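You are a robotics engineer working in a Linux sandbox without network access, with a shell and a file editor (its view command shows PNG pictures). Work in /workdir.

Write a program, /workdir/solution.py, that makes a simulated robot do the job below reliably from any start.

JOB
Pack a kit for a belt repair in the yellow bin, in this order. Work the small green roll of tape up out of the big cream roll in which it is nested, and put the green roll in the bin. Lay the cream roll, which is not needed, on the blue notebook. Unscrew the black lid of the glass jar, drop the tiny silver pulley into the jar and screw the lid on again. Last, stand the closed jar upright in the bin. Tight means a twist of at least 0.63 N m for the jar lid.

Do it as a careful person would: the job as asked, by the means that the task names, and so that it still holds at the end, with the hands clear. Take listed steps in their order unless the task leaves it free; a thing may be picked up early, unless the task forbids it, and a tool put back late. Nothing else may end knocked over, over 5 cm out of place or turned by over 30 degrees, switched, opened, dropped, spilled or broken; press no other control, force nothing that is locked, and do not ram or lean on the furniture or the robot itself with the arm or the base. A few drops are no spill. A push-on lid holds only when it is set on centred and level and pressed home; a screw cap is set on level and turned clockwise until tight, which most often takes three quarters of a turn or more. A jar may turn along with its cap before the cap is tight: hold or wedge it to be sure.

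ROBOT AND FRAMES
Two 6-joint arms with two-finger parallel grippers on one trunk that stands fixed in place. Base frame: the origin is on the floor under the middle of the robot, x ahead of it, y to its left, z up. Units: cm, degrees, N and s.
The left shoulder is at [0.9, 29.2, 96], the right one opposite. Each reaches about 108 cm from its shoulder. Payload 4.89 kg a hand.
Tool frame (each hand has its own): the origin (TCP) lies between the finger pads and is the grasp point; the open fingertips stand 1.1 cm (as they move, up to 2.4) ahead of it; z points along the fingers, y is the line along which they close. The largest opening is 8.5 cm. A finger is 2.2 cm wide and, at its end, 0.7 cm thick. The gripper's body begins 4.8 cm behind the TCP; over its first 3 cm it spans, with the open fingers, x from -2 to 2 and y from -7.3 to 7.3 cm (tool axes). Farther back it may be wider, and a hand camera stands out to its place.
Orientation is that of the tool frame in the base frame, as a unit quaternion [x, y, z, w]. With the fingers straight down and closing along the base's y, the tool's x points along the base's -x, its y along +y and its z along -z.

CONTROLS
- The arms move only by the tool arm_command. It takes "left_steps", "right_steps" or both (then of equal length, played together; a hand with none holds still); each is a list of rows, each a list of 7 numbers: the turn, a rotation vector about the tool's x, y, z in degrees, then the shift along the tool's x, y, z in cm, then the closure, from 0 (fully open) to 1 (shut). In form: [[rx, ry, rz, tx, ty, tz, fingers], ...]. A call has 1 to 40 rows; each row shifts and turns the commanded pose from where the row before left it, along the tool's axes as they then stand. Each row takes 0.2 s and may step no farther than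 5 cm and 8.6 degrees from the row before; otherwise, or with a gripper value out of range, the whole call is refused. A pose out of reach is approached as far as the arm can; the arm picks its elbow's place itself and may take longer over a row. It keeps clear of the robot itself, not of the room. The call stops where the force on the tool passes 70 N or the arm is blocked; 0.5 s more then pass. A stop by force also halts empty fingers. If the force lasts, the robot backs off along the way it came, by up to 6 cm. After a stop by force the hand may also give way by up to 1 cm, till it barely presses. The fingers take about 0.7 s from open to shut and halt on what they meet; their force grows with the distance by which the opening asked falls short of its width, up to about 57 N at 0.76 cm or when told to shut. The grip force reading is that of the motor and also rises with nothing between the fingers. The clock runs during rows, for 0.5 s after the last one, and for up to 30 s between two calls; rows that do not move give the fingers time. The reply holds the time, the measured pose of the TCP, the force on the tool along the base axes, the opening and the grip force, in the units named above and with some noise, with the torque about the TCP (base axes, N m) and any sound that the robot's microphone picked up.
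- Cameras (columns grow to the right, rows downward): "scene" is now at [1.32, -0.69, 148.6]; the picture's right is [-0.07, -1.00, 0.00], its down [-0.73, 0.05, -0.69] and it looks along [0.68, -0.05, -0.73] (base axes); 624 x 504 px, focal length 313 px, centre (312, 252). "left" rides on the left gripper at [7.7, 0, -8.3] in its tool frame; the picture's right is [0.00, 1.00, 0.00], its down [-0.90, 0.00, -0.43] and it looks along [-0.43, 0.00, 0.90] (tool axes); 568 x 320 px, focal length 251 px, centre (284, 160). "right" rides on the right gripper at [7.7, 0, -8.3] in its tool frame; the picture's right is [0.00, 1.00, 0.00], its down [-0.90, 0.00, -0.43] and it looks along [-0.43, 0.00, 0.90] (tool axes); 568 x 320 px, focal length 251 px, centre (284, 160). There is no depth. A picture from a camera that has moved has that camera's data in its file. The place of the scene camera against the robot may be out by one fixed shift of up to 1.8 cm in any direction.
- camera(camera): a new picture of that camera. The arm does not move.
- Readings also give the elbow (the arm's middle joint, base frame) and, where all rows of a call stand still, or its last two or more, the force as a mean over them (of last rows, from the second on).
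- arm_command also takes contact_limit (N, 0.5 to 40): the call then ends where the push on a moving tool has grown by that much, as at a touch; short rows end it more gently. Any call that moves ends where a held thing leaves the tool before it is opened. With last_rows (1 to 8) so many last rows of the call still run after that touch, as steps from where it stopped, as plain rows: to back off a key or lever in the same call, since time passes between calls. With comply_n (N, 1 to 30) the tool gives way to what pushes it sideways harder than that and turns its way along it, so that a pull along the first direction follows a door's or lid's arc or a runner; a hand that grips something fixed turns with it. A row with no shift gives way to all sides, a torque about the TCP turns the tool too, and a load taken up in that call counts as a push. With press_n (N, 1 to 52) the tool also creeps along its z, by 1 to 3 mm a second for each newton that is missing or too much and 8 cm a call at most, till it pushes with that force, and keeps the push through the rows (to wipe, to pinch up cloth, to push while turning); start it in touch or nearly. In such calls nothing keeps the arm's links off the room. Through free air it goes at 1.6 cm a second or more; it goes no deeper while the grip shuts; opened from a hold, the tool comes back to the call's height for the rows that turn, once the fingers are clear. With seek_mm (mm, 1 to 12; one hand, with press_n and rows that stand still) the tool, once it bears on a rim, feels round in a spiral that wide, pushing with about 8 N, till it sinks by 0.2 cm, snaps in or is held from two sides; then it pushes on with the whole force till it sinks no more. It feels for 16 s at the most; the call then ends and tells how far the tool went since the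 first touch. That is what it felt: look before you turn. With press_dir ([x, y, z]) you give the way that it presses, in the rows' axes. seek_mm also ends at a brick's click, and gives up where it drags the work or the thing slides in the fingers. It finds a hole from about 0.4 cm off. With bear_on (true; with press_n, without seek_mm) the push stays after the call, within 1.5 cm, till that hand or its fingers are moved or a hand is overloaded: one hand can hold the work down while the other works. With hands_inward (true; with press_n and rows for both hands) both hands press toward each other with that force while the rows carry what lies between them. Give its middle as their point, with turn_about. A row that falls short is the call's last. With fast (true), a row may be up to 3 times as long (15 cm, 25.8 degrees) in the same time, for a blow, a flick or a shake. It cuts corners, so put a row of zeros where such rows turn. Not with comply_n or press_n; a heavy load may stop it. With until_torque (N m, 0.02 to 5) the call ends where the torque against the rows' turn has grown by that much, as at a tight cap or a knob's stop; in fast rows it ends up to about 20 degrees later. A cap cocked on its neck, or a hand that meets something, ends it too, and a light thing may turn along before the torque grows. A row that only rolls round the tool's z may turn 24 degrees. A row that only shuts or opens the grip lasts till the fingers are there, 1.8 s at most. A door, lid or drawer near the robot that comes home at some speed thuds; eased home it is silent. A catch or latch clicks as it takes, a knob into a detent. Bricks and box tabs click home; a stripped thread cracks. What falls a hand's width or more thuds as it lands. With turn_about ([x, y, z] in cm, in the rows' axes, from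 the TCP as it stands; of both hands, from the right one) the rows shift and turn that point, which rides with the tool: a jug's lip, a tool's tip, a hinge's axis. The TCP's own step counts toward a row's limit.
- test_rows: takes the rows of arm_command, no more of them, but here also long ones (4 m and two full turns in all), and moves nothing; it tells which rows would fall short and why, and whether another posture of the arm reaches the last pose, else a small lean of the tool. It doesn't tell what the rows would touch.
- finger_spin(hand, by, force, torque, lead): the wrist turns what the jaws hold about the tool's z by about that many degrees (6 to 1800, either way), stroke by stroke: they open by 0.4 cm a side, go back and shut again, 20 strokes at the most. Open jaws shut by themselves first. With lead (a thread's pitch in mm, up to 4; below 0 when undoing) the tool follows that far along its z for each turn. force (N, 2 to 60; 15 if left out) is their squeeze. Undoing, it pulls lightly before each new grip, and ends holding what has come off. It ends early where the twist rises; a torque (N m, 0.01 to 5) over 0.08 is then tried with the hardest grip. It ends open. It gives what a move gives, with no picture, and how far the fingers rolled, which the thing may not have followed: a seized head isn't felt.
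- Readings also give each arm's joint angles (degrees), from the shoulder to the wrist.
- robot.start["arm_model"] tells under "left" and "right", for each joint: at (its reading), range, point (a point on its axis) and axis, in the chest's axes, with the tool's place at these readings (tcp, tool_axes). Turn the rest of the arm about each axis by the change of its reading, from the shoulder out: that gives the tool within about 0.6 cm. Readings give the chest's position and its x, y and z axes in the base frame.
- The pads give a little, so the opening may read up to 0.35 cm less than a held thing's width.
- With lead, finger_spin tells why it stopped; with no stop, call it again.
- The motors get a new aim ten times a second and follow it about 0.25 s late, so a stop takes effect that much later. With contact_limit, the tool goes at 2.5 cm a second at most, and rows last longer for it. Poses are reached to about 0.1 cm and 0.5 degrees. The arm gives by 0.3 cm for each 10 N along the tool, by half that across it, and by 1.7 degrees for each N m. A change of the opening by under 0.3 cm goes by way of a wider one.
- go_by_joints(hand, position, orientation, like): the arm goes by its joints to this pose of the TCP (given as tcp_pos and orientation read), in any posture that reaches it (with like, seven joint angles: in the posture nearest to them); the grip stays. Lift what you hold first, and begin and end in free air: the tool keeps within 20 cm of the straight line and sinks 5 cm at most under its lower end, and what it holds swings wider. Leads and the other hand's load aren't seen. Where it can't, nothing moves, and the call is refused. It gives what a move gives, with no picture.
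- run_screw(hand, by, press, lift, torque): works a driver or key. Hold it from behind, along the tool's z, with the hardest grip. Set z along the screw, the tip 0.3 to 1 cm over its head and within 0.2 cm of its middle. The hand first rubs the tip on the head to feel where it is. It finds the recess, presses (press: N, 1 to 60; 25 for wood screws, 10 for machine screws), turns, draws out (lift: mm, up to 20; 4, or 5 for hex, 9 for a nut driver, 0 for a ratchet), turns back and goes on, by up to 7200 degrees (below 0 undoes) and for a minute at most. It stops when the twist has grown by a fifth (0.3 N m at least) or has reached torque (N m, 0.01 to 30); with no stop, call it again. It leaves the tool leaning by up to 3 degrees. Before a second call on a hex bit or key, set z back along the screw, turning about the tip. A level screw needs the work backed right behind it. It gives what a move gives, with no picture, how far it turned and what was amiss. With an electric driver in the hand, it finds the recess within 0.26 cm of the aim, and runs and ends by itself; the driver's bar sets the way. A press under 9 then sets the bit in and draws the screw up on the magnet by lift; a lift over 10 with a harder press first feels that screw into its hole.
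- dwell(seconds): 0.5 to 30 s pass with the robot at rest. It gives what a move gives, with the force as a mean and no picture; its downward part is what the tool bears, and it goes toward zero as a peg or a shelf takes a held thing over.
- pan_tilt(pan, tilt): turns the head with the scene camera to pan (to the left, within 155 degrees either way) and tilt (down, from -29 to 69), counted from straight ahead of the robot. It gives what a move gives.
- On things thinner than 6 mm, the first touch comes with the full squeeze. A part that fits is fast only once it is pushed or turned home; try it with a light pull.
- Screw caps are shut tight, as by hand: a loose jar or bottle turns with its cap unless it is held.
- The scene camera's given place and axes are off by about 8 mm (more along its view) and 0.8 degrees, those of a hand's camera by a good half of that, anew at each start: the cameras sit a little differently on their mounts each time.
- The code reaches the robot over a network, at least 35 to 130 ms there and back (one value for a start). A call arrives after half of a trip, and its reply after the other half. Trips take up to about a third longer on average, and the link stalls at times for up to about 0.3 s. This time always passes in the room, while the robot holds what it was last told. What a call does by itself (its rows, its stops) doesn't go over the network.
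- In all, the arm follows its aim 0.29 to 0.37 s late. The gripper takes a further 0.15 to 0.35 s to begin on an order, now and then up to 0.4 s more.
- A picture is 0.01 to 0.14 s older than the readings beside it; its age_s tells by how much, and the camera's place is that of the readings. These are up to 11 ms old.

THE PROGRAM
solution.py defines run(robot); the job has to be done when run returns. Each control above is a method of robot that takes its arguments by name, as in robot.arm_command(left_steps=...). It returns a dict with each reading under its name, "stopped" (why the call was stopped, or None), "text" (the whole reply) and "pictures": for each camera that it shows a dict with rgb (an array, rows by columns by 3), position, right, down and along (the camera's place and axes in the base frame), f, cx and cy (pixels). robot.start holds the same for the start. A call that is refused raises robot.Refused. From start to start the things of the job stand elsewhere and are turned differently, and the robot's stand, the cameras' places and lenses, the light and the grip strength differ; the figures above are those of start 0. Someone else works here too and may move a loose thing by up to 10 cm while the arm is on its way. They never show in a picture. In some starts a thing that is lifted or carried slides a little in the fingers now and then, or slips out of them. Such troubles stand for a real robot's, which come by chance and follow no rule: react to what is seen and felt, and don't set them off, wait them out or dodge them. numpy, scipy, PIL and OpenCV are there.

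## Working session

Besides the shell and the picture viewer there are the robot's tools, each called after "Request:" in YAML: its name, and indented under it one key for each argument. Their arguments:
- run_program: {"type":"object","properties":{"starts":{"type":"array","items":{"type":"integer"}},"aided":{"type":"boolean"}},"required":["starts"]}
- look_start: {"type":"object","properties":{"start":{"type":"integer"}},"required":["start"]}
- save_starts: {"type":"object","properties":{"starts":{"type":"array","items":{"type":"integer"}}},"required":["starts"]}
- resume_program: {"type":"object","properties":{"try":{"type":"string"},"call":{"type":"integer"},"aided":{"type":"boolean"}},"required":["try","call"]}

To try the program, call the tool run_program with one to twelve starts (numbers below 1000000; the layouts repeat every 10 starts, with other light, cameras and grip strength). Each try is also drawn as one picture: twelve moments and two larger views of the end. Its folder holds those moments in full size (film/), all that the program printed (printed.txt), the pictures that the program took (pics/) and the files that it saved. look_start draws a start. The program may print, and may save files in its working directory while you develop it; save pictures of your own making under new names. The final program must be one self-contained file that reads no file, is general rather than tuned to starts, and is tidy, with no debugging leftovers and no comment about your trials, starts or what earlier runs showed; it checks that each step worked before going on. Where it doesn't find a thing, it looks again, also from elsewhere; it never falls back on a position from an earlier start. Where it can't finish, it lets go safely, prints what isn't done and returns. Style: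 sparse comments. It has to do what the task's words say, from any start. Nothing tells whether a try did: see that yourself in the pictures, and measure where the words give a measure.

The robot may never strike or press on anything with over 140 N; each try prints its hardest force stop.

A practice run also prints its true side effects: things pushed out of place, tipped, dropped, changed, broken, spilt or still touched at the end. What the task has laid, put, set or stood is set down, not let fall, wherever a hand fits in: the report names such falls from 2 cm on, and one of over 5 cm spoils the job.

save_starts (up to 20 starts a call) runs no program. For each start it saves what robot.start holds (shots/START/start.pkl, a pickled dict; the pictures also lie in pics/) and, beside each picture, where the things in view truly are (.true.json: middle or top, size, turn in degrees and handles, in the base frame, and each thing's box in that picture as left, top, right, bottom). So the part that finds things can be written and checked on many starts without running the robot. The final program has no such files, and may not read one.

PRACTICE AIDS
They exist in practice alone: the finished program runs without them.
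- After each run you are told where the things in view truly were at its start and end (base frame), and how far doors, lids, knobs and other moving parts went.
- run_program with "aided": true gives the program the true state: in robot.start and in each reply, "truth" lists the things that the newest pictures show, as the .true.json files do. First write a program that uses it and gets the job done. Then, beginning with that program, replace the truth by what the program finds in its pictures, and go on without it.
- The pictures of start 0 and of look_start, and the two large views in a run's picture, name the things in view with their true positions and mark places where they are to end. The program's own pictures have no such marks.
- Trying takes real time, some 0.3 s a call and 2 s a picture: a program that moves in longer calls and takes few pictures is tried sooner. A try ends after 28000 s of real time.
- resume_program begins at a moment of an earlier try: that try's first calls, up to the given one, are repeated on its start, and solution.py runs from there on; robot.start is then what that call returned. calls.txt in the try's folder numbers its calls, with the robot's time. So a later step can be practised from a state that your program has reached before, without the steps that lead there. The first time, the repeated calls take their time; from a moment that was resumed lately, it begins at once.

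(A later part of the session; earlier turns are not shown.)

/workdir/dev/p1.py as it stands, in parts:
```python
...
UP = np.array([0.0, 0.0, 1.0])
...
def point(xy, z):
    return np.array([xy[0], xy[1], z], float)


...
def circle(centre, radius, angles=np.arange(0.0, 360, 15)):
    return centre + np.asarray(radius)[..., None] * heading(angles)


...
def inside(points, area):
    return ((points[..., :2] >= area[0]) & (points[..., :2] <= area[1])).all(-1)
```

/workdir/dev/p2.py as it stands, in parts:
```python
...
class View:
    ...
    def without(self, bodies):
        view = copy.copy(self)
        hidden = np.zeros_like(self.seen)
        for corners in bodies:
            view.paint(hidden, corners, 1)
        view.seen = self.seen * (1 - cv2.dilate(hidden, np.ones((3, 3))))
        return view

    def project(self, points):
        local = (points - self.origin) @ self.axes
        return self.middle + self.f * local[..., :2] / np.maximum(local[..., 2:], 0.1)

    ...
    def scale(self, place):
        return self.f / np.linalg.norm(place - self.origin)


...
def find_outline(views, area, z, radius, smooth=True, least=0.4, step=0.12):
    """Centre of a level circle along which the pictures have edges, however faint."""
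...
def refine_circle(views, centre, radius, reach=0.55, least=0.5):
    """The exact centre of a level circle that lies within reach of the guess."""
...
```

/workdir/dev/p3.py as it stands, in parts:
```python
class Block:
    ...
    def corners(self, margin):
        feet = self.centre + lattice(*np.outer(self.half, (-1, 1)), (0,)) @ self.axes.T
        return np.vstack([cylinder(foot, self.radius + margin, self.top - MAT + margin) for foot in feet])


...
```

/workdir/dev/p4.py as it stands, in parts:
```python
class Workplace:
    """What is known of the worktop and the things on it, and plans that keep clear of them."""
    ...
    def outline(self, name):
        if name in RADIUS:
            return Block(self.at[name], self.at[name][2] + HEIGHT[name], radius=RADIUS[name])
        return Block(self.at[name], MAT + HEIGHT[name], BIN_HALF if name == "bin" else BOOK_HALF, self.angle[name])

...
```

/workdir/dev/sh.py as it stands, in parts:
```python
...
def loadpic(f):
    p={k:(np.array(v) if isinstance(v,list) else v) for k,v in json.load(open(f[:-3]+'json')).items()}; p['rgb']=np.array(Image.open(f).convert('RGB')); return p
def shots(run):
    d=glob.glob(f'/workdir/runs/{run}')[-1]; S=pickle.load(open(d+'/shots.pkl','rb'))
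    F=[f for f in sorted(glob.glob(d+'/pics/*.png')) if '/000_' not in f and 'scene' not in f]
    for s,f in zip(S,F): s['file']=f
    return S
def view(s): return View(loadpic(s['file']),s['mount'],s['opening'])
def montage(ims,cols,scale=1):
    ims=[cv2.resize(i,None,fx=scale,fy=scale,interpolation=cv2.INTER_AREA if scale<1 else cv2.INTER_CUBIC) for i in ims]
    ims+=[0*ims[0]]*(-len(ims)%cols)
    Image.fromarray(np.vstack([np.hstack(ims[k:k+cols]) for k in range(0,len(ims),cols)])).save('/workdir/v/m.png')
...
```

View /workdir/v/m.png

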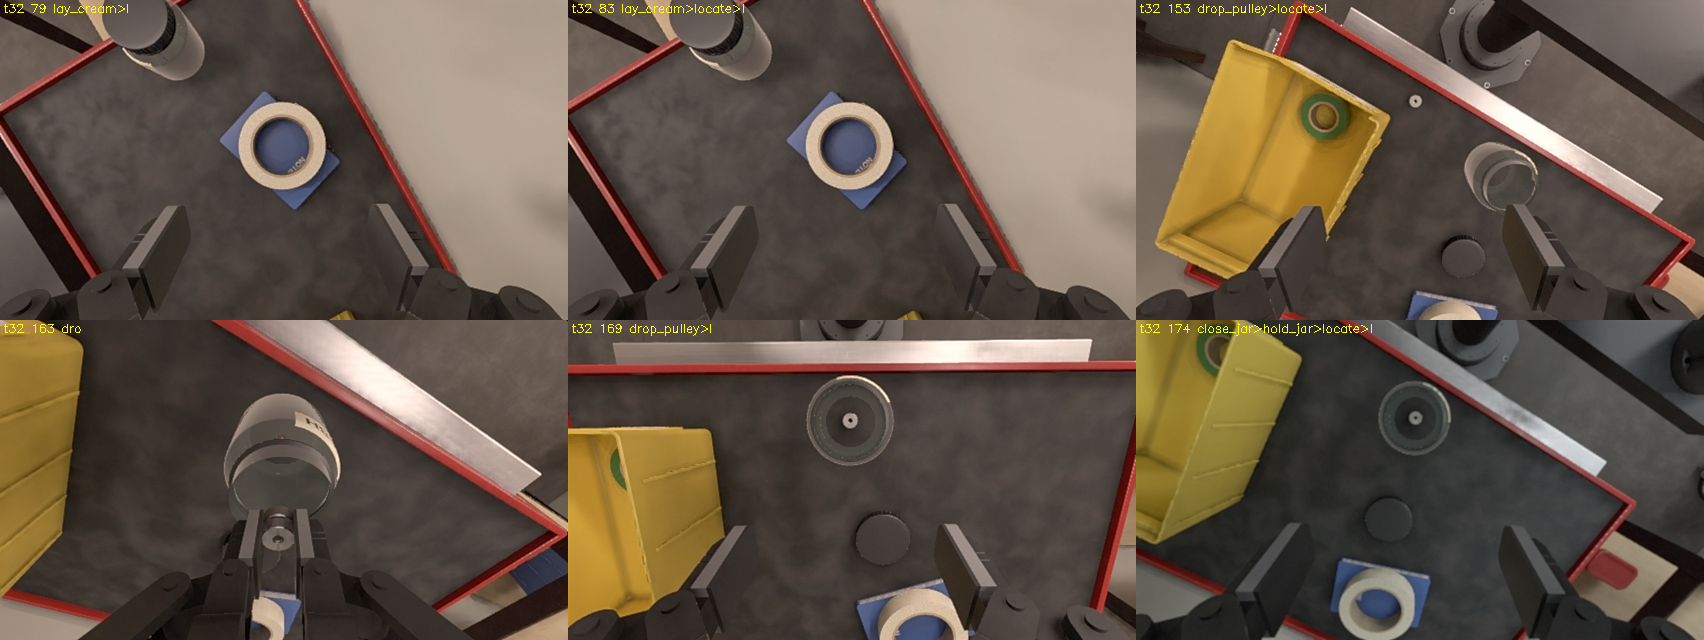

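```bash
cd /workdir/dev && cat > t13.py <<'E'
from sh import *
ims=[]
for run,ns in (('013_start31',(147,154)),('013_start32',(153,163,169,174))):
    for s in shots(run):
        if s['n'] not in ns: continue
        v=view(s); c=np.array(s['T']['wash jar']['centre']); print(s['n'],c,s['T']['wash jar']['size'])
        im=(255*(loadpic(s['file'])['rgb']/255.)**.6).astype(np.uint8)
        m=v.project(point(c,102)); h=int(7.5*v.scale(point(c,104))); k=500/(2*h)
        M=np.array([[k,0,250-k*m[0]],[0,k,250-k*m[1]]]); z=cv2.warpAffine(im,M,(500,500),flags=cv2.INTER_CUBIC)
        for r,zz,col in ((4,96,(255,0,0)),(4,103.5,(0,255,0)),(3,105.8,(0,255,255))):
            for p in v.project(circle(point(c,zz),r)): cv2.circle(z,tuple((M@[*p,1]).round().astype(int)),1,col,-1)
        ims.append(z)
montage(ims,3)
E
python3 t13.py
```

```text
147 [ 46.2  15.4 100.9] [8.0, 8.0, 9.8]
154 [ 46.2  15.4 100.9] [8.0, 8.0, 9.8]
153 [ 44.9  -0.2 100.9] [8.0, 8.0, 9.8]
163 [ 44.9  -0.2 100.9] [8.0, 8.0, 9.8]
169 [ 44.8  -0.2 100.9] [8.0, 8.0, 9.8]
174 [ 44.8  -0.2 100.9] [8.0, 8.0, 9.8]
```

View /workdir/v/m.png

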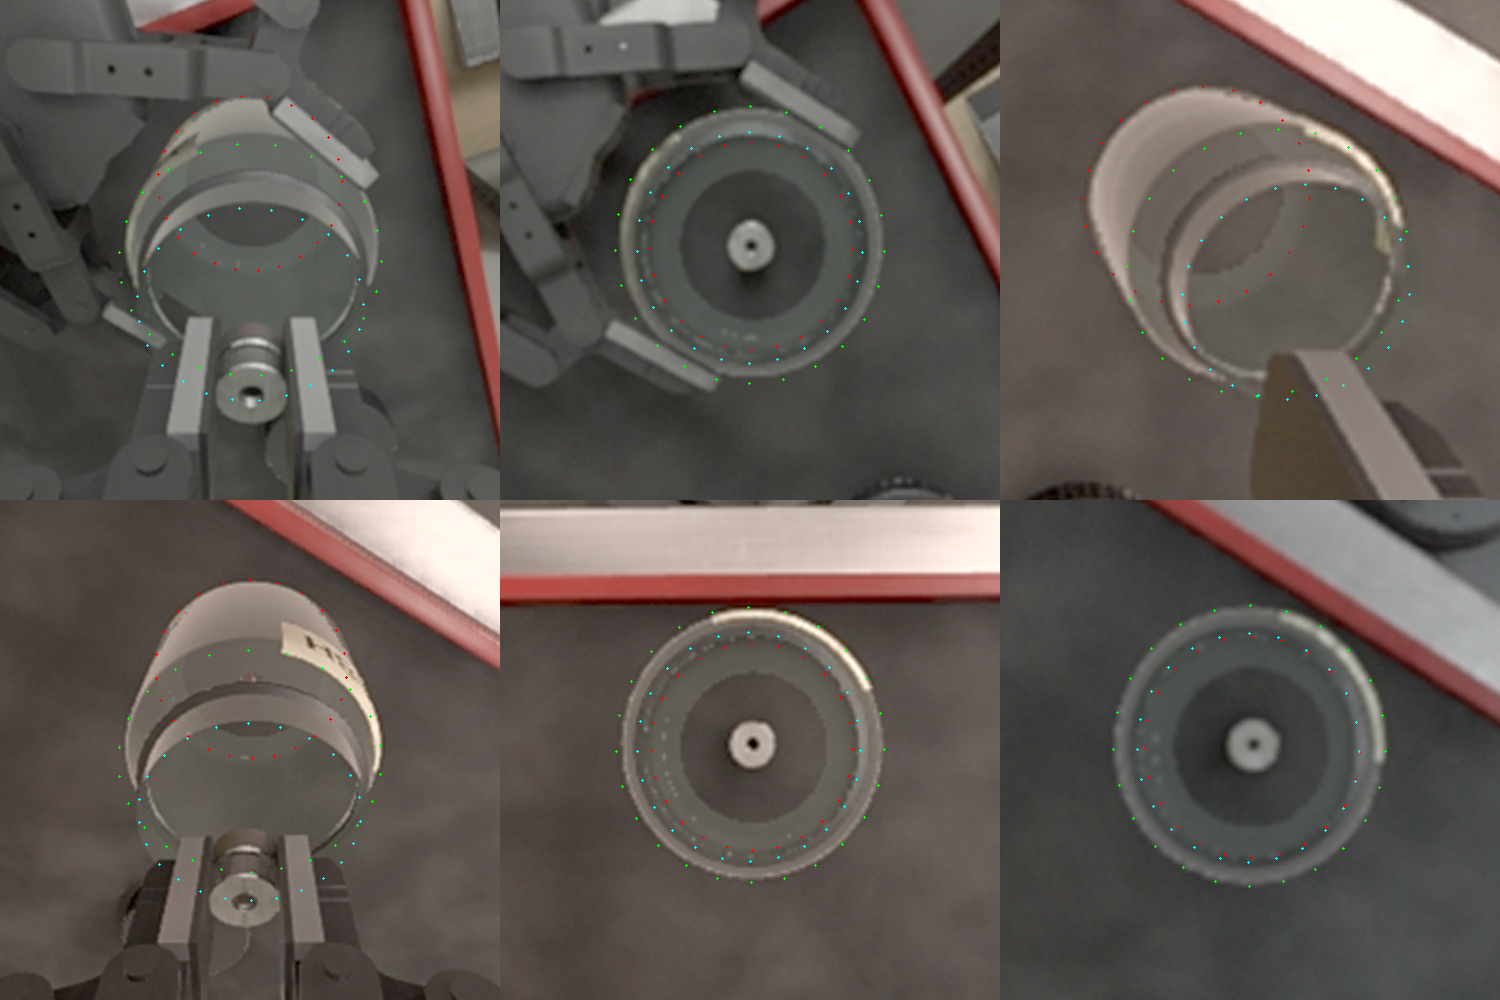

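```bash
cd /workdir/dev && cat > t14.py <<'E'
from sh import *
import builtins
_peak=peak; last=[0]
def peak2(score,points,area,least):
    s=np.where(inside(points, area), np.nan_to_num(score, nan=-1.0), -1); last[0]=s.max(); return _peak(score,points,area,-9)
import sh; sh.peak=peak2
for run,ns in (('013_start31',(147,154)),('013_start32',(153,163,169,174))):
    for s in shots(run):
        if s['n'] not in ns: continue
        v=view(s); c=np.array(s['T']['wash jar']['centre'])
        W=Workplace(s['top']); W.at=s['at']; W.angle=s['angle']
        v=v.without([W.outline(o).corners(0.3) for o in W.at if o not in ('jar','pulley')])
        print(s['n'])
        for r,z in ((4,102.6),(4,102.9),(4,103.2),(3,105.4),(2.9,105.4),(3,105.1),(2.8,105.5)):
            p=refine_circle([v],point(c,z),r); a=last[0]
            q=find_outline([v],s['top']+[[4.5],[-4.5]],z,r,smooth=False); b=last[0]
            print('  ',r,z,'refine',(p-c)[:2],'%.2f'%a,'outline',(q-c)[:2],'%.2f'%b)
E
python3 t14.py
```

```text
147
   4 102.6 refine [-0.03  0.08] 0.86 outline [-0.    0.08] 0.65
   4 102.9 refine [-0.18  0.13] 0.88 outline [-0.12  0.08] 0.65
   4 103.2 refine [-0.25  0.15] 0.78 outline [-0.12  0.08] 0.61
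   3 105.4 refine [0.02 0.05] 0.61 outline [-1.64  0.72] 0.63
   2.9 105.4 refine [-0.08  0.08] 0.54 outline [-0.82  0.34] 0.57
   3 105.1 refine [0.12 0.  ] 0.59 outline [-1.64  0.6 ] 0.57
   2.8 105.5 refine [-0.23  0.1 ] 0.45 outline [-0.36  0.08] 0.52
154
   4 102.6 refine [-0.05  0.08] 0.84 outline [-0.12  0.08] 0.81
   4 102.9 refine [-0.05  0.08] 0.86 outline [-0.12  0.08] 0.82
   4 103.2 refine [-0.05  0.08] 0.85 outline [-0.12  0.08] 0.79
   3 105.4 refine [0.12 0.05] 0.67 outline [ 0.04 -0.24] 0.75
   2.9 105.4 refine [ 0.1  -0.02] 0.68 outline [ 0.02 -0.26] 0.70
   3 105.1 refine [0.22 0.18] 0.62 outline [ 0.04 -0.24] 0.73
   2.8 105.5 refine [ 0.1  -0.02] 0.69 outline [ 0.12 -0.76] 0.66
153
   4 102.6 refine [-0.18  0.18] 0.63 outline [-0.26  0.2 ] 0.82
   4 102.9 refine [-0.15  0.05] 0.72 outline [-0.14  0.08] 0.82
   4 103.2 refine [-0.18 -0.07] 0.72 outline [-0.14 -0.04] 0.83
   3 105.4 refine [-0.1  0.2] 0.78 outline [-0.34 -0.36] 0.72
   2.9 105.4 refine [-0.13  0.13] 0.68 outline [-0.48 -0.38] 0.71
   3 105.1 refine [-0.05  0.35] 0.78 outline [-0.34 -0.24] 0.73
   2.8 105.5 refine [-0.08 -0.02] 0.59 outline [-0.38 -0.64] 0.71
163
   4 102.6 refine [-0.13  0.13] 0.83 outline [-0.14  0.08] 0.68
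   4 102.9 refine [-0.18  0.  ] 0.85 outline [-0.26 -0.04] 0.65
   4 103.2 refine [-0.33 -0.07] 0.86 outline [-0.26 -0.04] 0.58
   3 105.4 refine [-0.55 -0.27] 0.61 outline [-1.78 -0.96] 0.58
   2.9 105.4 refine [-0.55 -0.27] 0.59 outline [-0.96 -0.38] 0.53
   3 105.1 refine [-0.48 -0.2 ] 0.67 outline [-0.7  -0.24] 0.54
   2.8 105.5 refine [-0.1  -0.05] 0.45 outline [-1.1  -0.52] 0.56
169
   4 102.6 refine [-0.03  0.08] 0.82 outline [-0.04  0.08] 0.87
   4 102.9 refine [-0.03  0.08] 0.91 outline [-0.04  0.08] 0.87
   4 103.2 refine [-0.03  0.08] 0.95 outline [-0.04  0.08] 0.87
   3 105.4 refine [-0.    0.03] 0.74 outline [-0.12 -0.24] 0.71
   2.9 105.4 refine [-0.1   0.18] 0.73 outline [ 0.46 -0.02] 0.70
   3 105.1 refine [-0.    0.03] 0.73 outline [ 0.36 -0.  ] 0.70
   2.8 105.5 refine [-0.13  0.15] 0.78 outline [-0.76 -0.4 ] 0.67
174
   4 102.6 refine [ 0.05 -0.05] 0.57 outline [-0.28  0.08] 0.85
   4 102.9 refine [-0.03 -0.02] 0.87 outline [-0.04 -0.04] 0.87
   4 103.2 refine [-0.03 -0.02] 0.88 outline [-0.04 -0.04] 0.90
   3 105.4 refine [-0.03 -0.05] 0.61 outline [-0.6 -0.6] 0.67
   2.9 105.4 refine [-0.03 -0.05] 0.54 outline [-0.62 -0.62] 0.69
   3 105.1 refine [-0.03 -0.05] 0.64 outline [-0.72 -0.6 ] 0.68
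   2.8 105.5 refine [ 0.12 -0.12] 0.48 outline [-0.52 -0.64] 0.67
```

```bash
cd /workdir/dev && cat > t15.py <<'E'
from sh import *
_peak=peak; last=[0]
def peak2(score,points,area,least):
    s=np.where(inside(points, area), np.nan_to_num(score, nan=-1.0), -1); last[0]=s.max(); return _peak(score,points,area,-9)
import sh; sh.peak=peak2
for s in shots('013_start31'):
    if s['n'] in (165,173):
        v=view(s); c=np.array(s['T']['jar lid']['centre']); print(s['n'],c,s['place'],s['T']['jar lid'])
        c0=s['place']+s['axes']@s['foot_at']+UP*1.5 if s['n']==165 else point(c,106.1)
        for dz in np.arange(-.8,.9,.1):
            p=refine_circle([v],c0+UP*dz,3.4,1.2); print('  %.1f'%dz,p-c0,'%.2f'%last[0])
E
python3 t15.py
cat > t16.py <<'E'
from sh import *
import glob
for run in sorted(glob.glob('/workdir/runs/009_*')+glob.glob('/workdir/runs/013_*')):
    out=[]
    for cam in ('scene','left','right'):
        T=[];B=[];B2=[]
        for f in sorted(glob.glob(run+f'/pics/*{cam}.png'))[:12]:
            rgb=cv2.GaussianBlur(np.array(Image.open(f).convert('RGB')).astype(np.float32),(0,0),.6)
            px=rgb[::4,::4].reshape(-1,3); dull=px[(np.ptp(px,axis=1)<0.25*px.max(1))&(px.max(1)<250)]
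            t=np.median(dull/dull.mean(1,keepdims=True),0); T.append(t)
            for L,im in((B,rgb),(B2,rgb/t)):
                r,g,b=cv2.split(im); q=(b-np.maximum(r,g))/(b+25); 
                if (q>.12).sum()>300: L.append(np.median(q[q>.12]))
        T=np.array(T); out.append('%s %s sd%.3f blue %.2f->%.2f'%(cam[0],T.mean(0),T.std(0).max(),np.median(B or [0]),np.median(B2 or [0])))
    print(run[-7:],' | '.join(out))
E
python3 t16.py
```

```text
165 [ 46.2  15.4 108. ] [ 46.11  15.48 109.19] {'name': 'jar lid', 'centre': [46.2, 15.4, 108.0], 'size': [6.8, 6.8, 1.5], 'yaw': 132.0, 'tilt': 0, 'foot_top_z': [107.3, 108.8]}
  -0.8 [ 0.57 -0.27 -0.8 ] 0.46
  -0.7 [ 0.55 -0.22 -0.7 ] 0.51
  -0.6 [ 0.47 -0.2  -0.6 ] 0.60
  -0.5 [ 0.42 -0.25 -0.5 ] 0.67
  -0.4 [ 0.37 -0.17 -0.4 ] 0.77
  -0.3 [ 0.3  -0.12 -0.3 ] 0.75
  -0.2 [ 0.2 -0.1 -0.2] 0.73
  -0.1 [ 0.12 -0.05 -0.1 ] 0.75
  -0.0 [-0.  0.  0.] 0.70
  0.1 [-0.1   0.08  0.1 ] 0.67
  0.2 [ 0.02 -0.07  0.2 ] 0.48
  0.3 [-0.63  0.1   0.3 ] 0.47
  0.4 [-0.73  0.13  0.4 ] 0.41
  0.5 [-0.8   0.18  0.5 ] 0.37
  0.6 [-0.3  -0.05  0.6 ] 0.32
  0.7 [-0.35 -0.02  0.7 ] 0.30
  0.8 [-0.33 -0.05  0.8 ] 0.28
173 [ 46.2  15.4 105.4] [ 45.88  15.24 102.04] {'name': 'jar lid', 'centre': [46.2, 15.4, 105.4], 'size': [6.8, 6.8, 1.5], 'yaw': -107.0, 'tilt': 0, 'foot_top_z': [104.6, 106.1]}
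  -0.8 [ 0.7   0.85 -0.8 ] 0.23
  -0.7 [ 1.1  -0.07 -0.7 ] 0.26
  -0.6 [ 0.97 -0.05 -0.6 ] 0.26
  -0.5 [ 0.97  0.93 -0.5 ] 0.31
  -0.4 [ 0.92  0.75 -0.4 ] 0.34
  -0.3 [ 0.7   0.55 -0.3 ] 0.42
  -0.2 [ 0.5   0.08 -0.2 ] 0.49
  -0.1 [ 0.27  0.13 -0.1 ] 0.78
  -0.0 [0.02 0.05 0.  ] 0.85
  0.1 [-0.13 -0.05  0.1 ] 0.82
  0.2 [-0.45 -0.12  0.2 ] 0.58
  0.3 [-0.73 -0.3   0.3 ] 0.58
  0.4 [-0.95 -0.47  0.4 ] 0.54
  0.5 [-1.13 -0.72  0.5 ] 0.52
  0.6 [-0.88 -1.    0.6 ] 0.49
  0.7 [-1.08 -1.2   0.7 ] 0.44
  0.8 [-0.98 -0.15  0.8 ] 0.42
start20 s [0.98 1.01 1.01] sd0.005 blue 0.17->0.17 | l [0.99 1.   1.01] sd0.009 blue 0.35->0.35 | r [1.01 0.99 1.  ] sd0.010 blue 0.35->0.34
start21 s [1.02 1.03 0.95] sd0.003 blue 0.13->0.18 | l [1.02 1.02 0.96] sd0.007 blue 0.32->0.35 | r [1.02 1.02 0.96] sd0.010 blue 0.32->0.35
start22 s [1.11 1.02 0.87] sd0.006 blue 0.26->0.18 | l [1.03 1.04 0.93] sd0.006 blue 0.29->0.35 | r [1.04 1.02 0.94] sd0.008 blue 0.30->0.35
start23 s [1.02 1.04 0.94] sd0.001 blue 0.23->0.17 | l [1.03 0.99 0.98] sd0.006 blue 0.35->0.35 | r [1.   1.02 0.97] sd0.007 blue 0.33->0.35
start24 s [1.02 1.03 0.96] sd0.000 blue 0.13->0.18 | l [1.   1.02 0.98] sd0.007 blue 0.32->0.34 | r [1.03 1.   0.96] sd0.009 blue 0.33->0.36
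start25 s [1.08 1.01 0.91] sd0.000 blue 0.20->0.18 | l [1.09 0.99 0.91] sd0.007 blue 0.30->0.34 | r [1.09 1.   0.91] sd0.009 blue 0.30->0.35
start26 s [1.   1.02 0.98] sd0.001 blue 0.20->0.21 | l [1.07 0.99 0.94] sd0.007 blue 0.32->0.35 | r [0.99 1.   1.01] sd0.008 blue 0.34->0.34
start27 s [1.1  1.02 0.88] sd0.005 blue 0.20->0.18 | l [1.08 1.01 0.9 ] sd0.005 blue 0.29->0.35 | r [1.1  1.01 0.89] sd0.006 blue 0.29->0.36
start28 s [1.07 1.01 0.92] sd0.002 blue 0.19->0.18 | l [1.06 1.01 0.93] sd0.007 blue 0.29->0.34 | r [1.04 1.01 0.95] sd0.009 blue 0.31->0.34
start29 s [1.05 1.   0.94] sd0.007 blue 0.22->0.16 | l [1.   1.01 0.98] sd0.007 blue 0.32->0.34 | r [1.06 1.01 0.93] sd0.008 blue 0.30->0.35
start31 s [1.05 1.03 0.91] sd0.000 blue 0.28->0.18 | l [1.04 1.02 0.94] sd0.006 blue 0.30->0.35 | r [1.01 1.02 0.96] sd0.010 blue 0.33->0.35
start32 s [0.92 1.03 1.04] sd0.000 blue 0.34->0.34 | l [1.   1.01 0.98] sd0.009 blue 0.32->0.34 | r [1.14 0.98 0.88] sd0.006 blue 0.28->0.34
```

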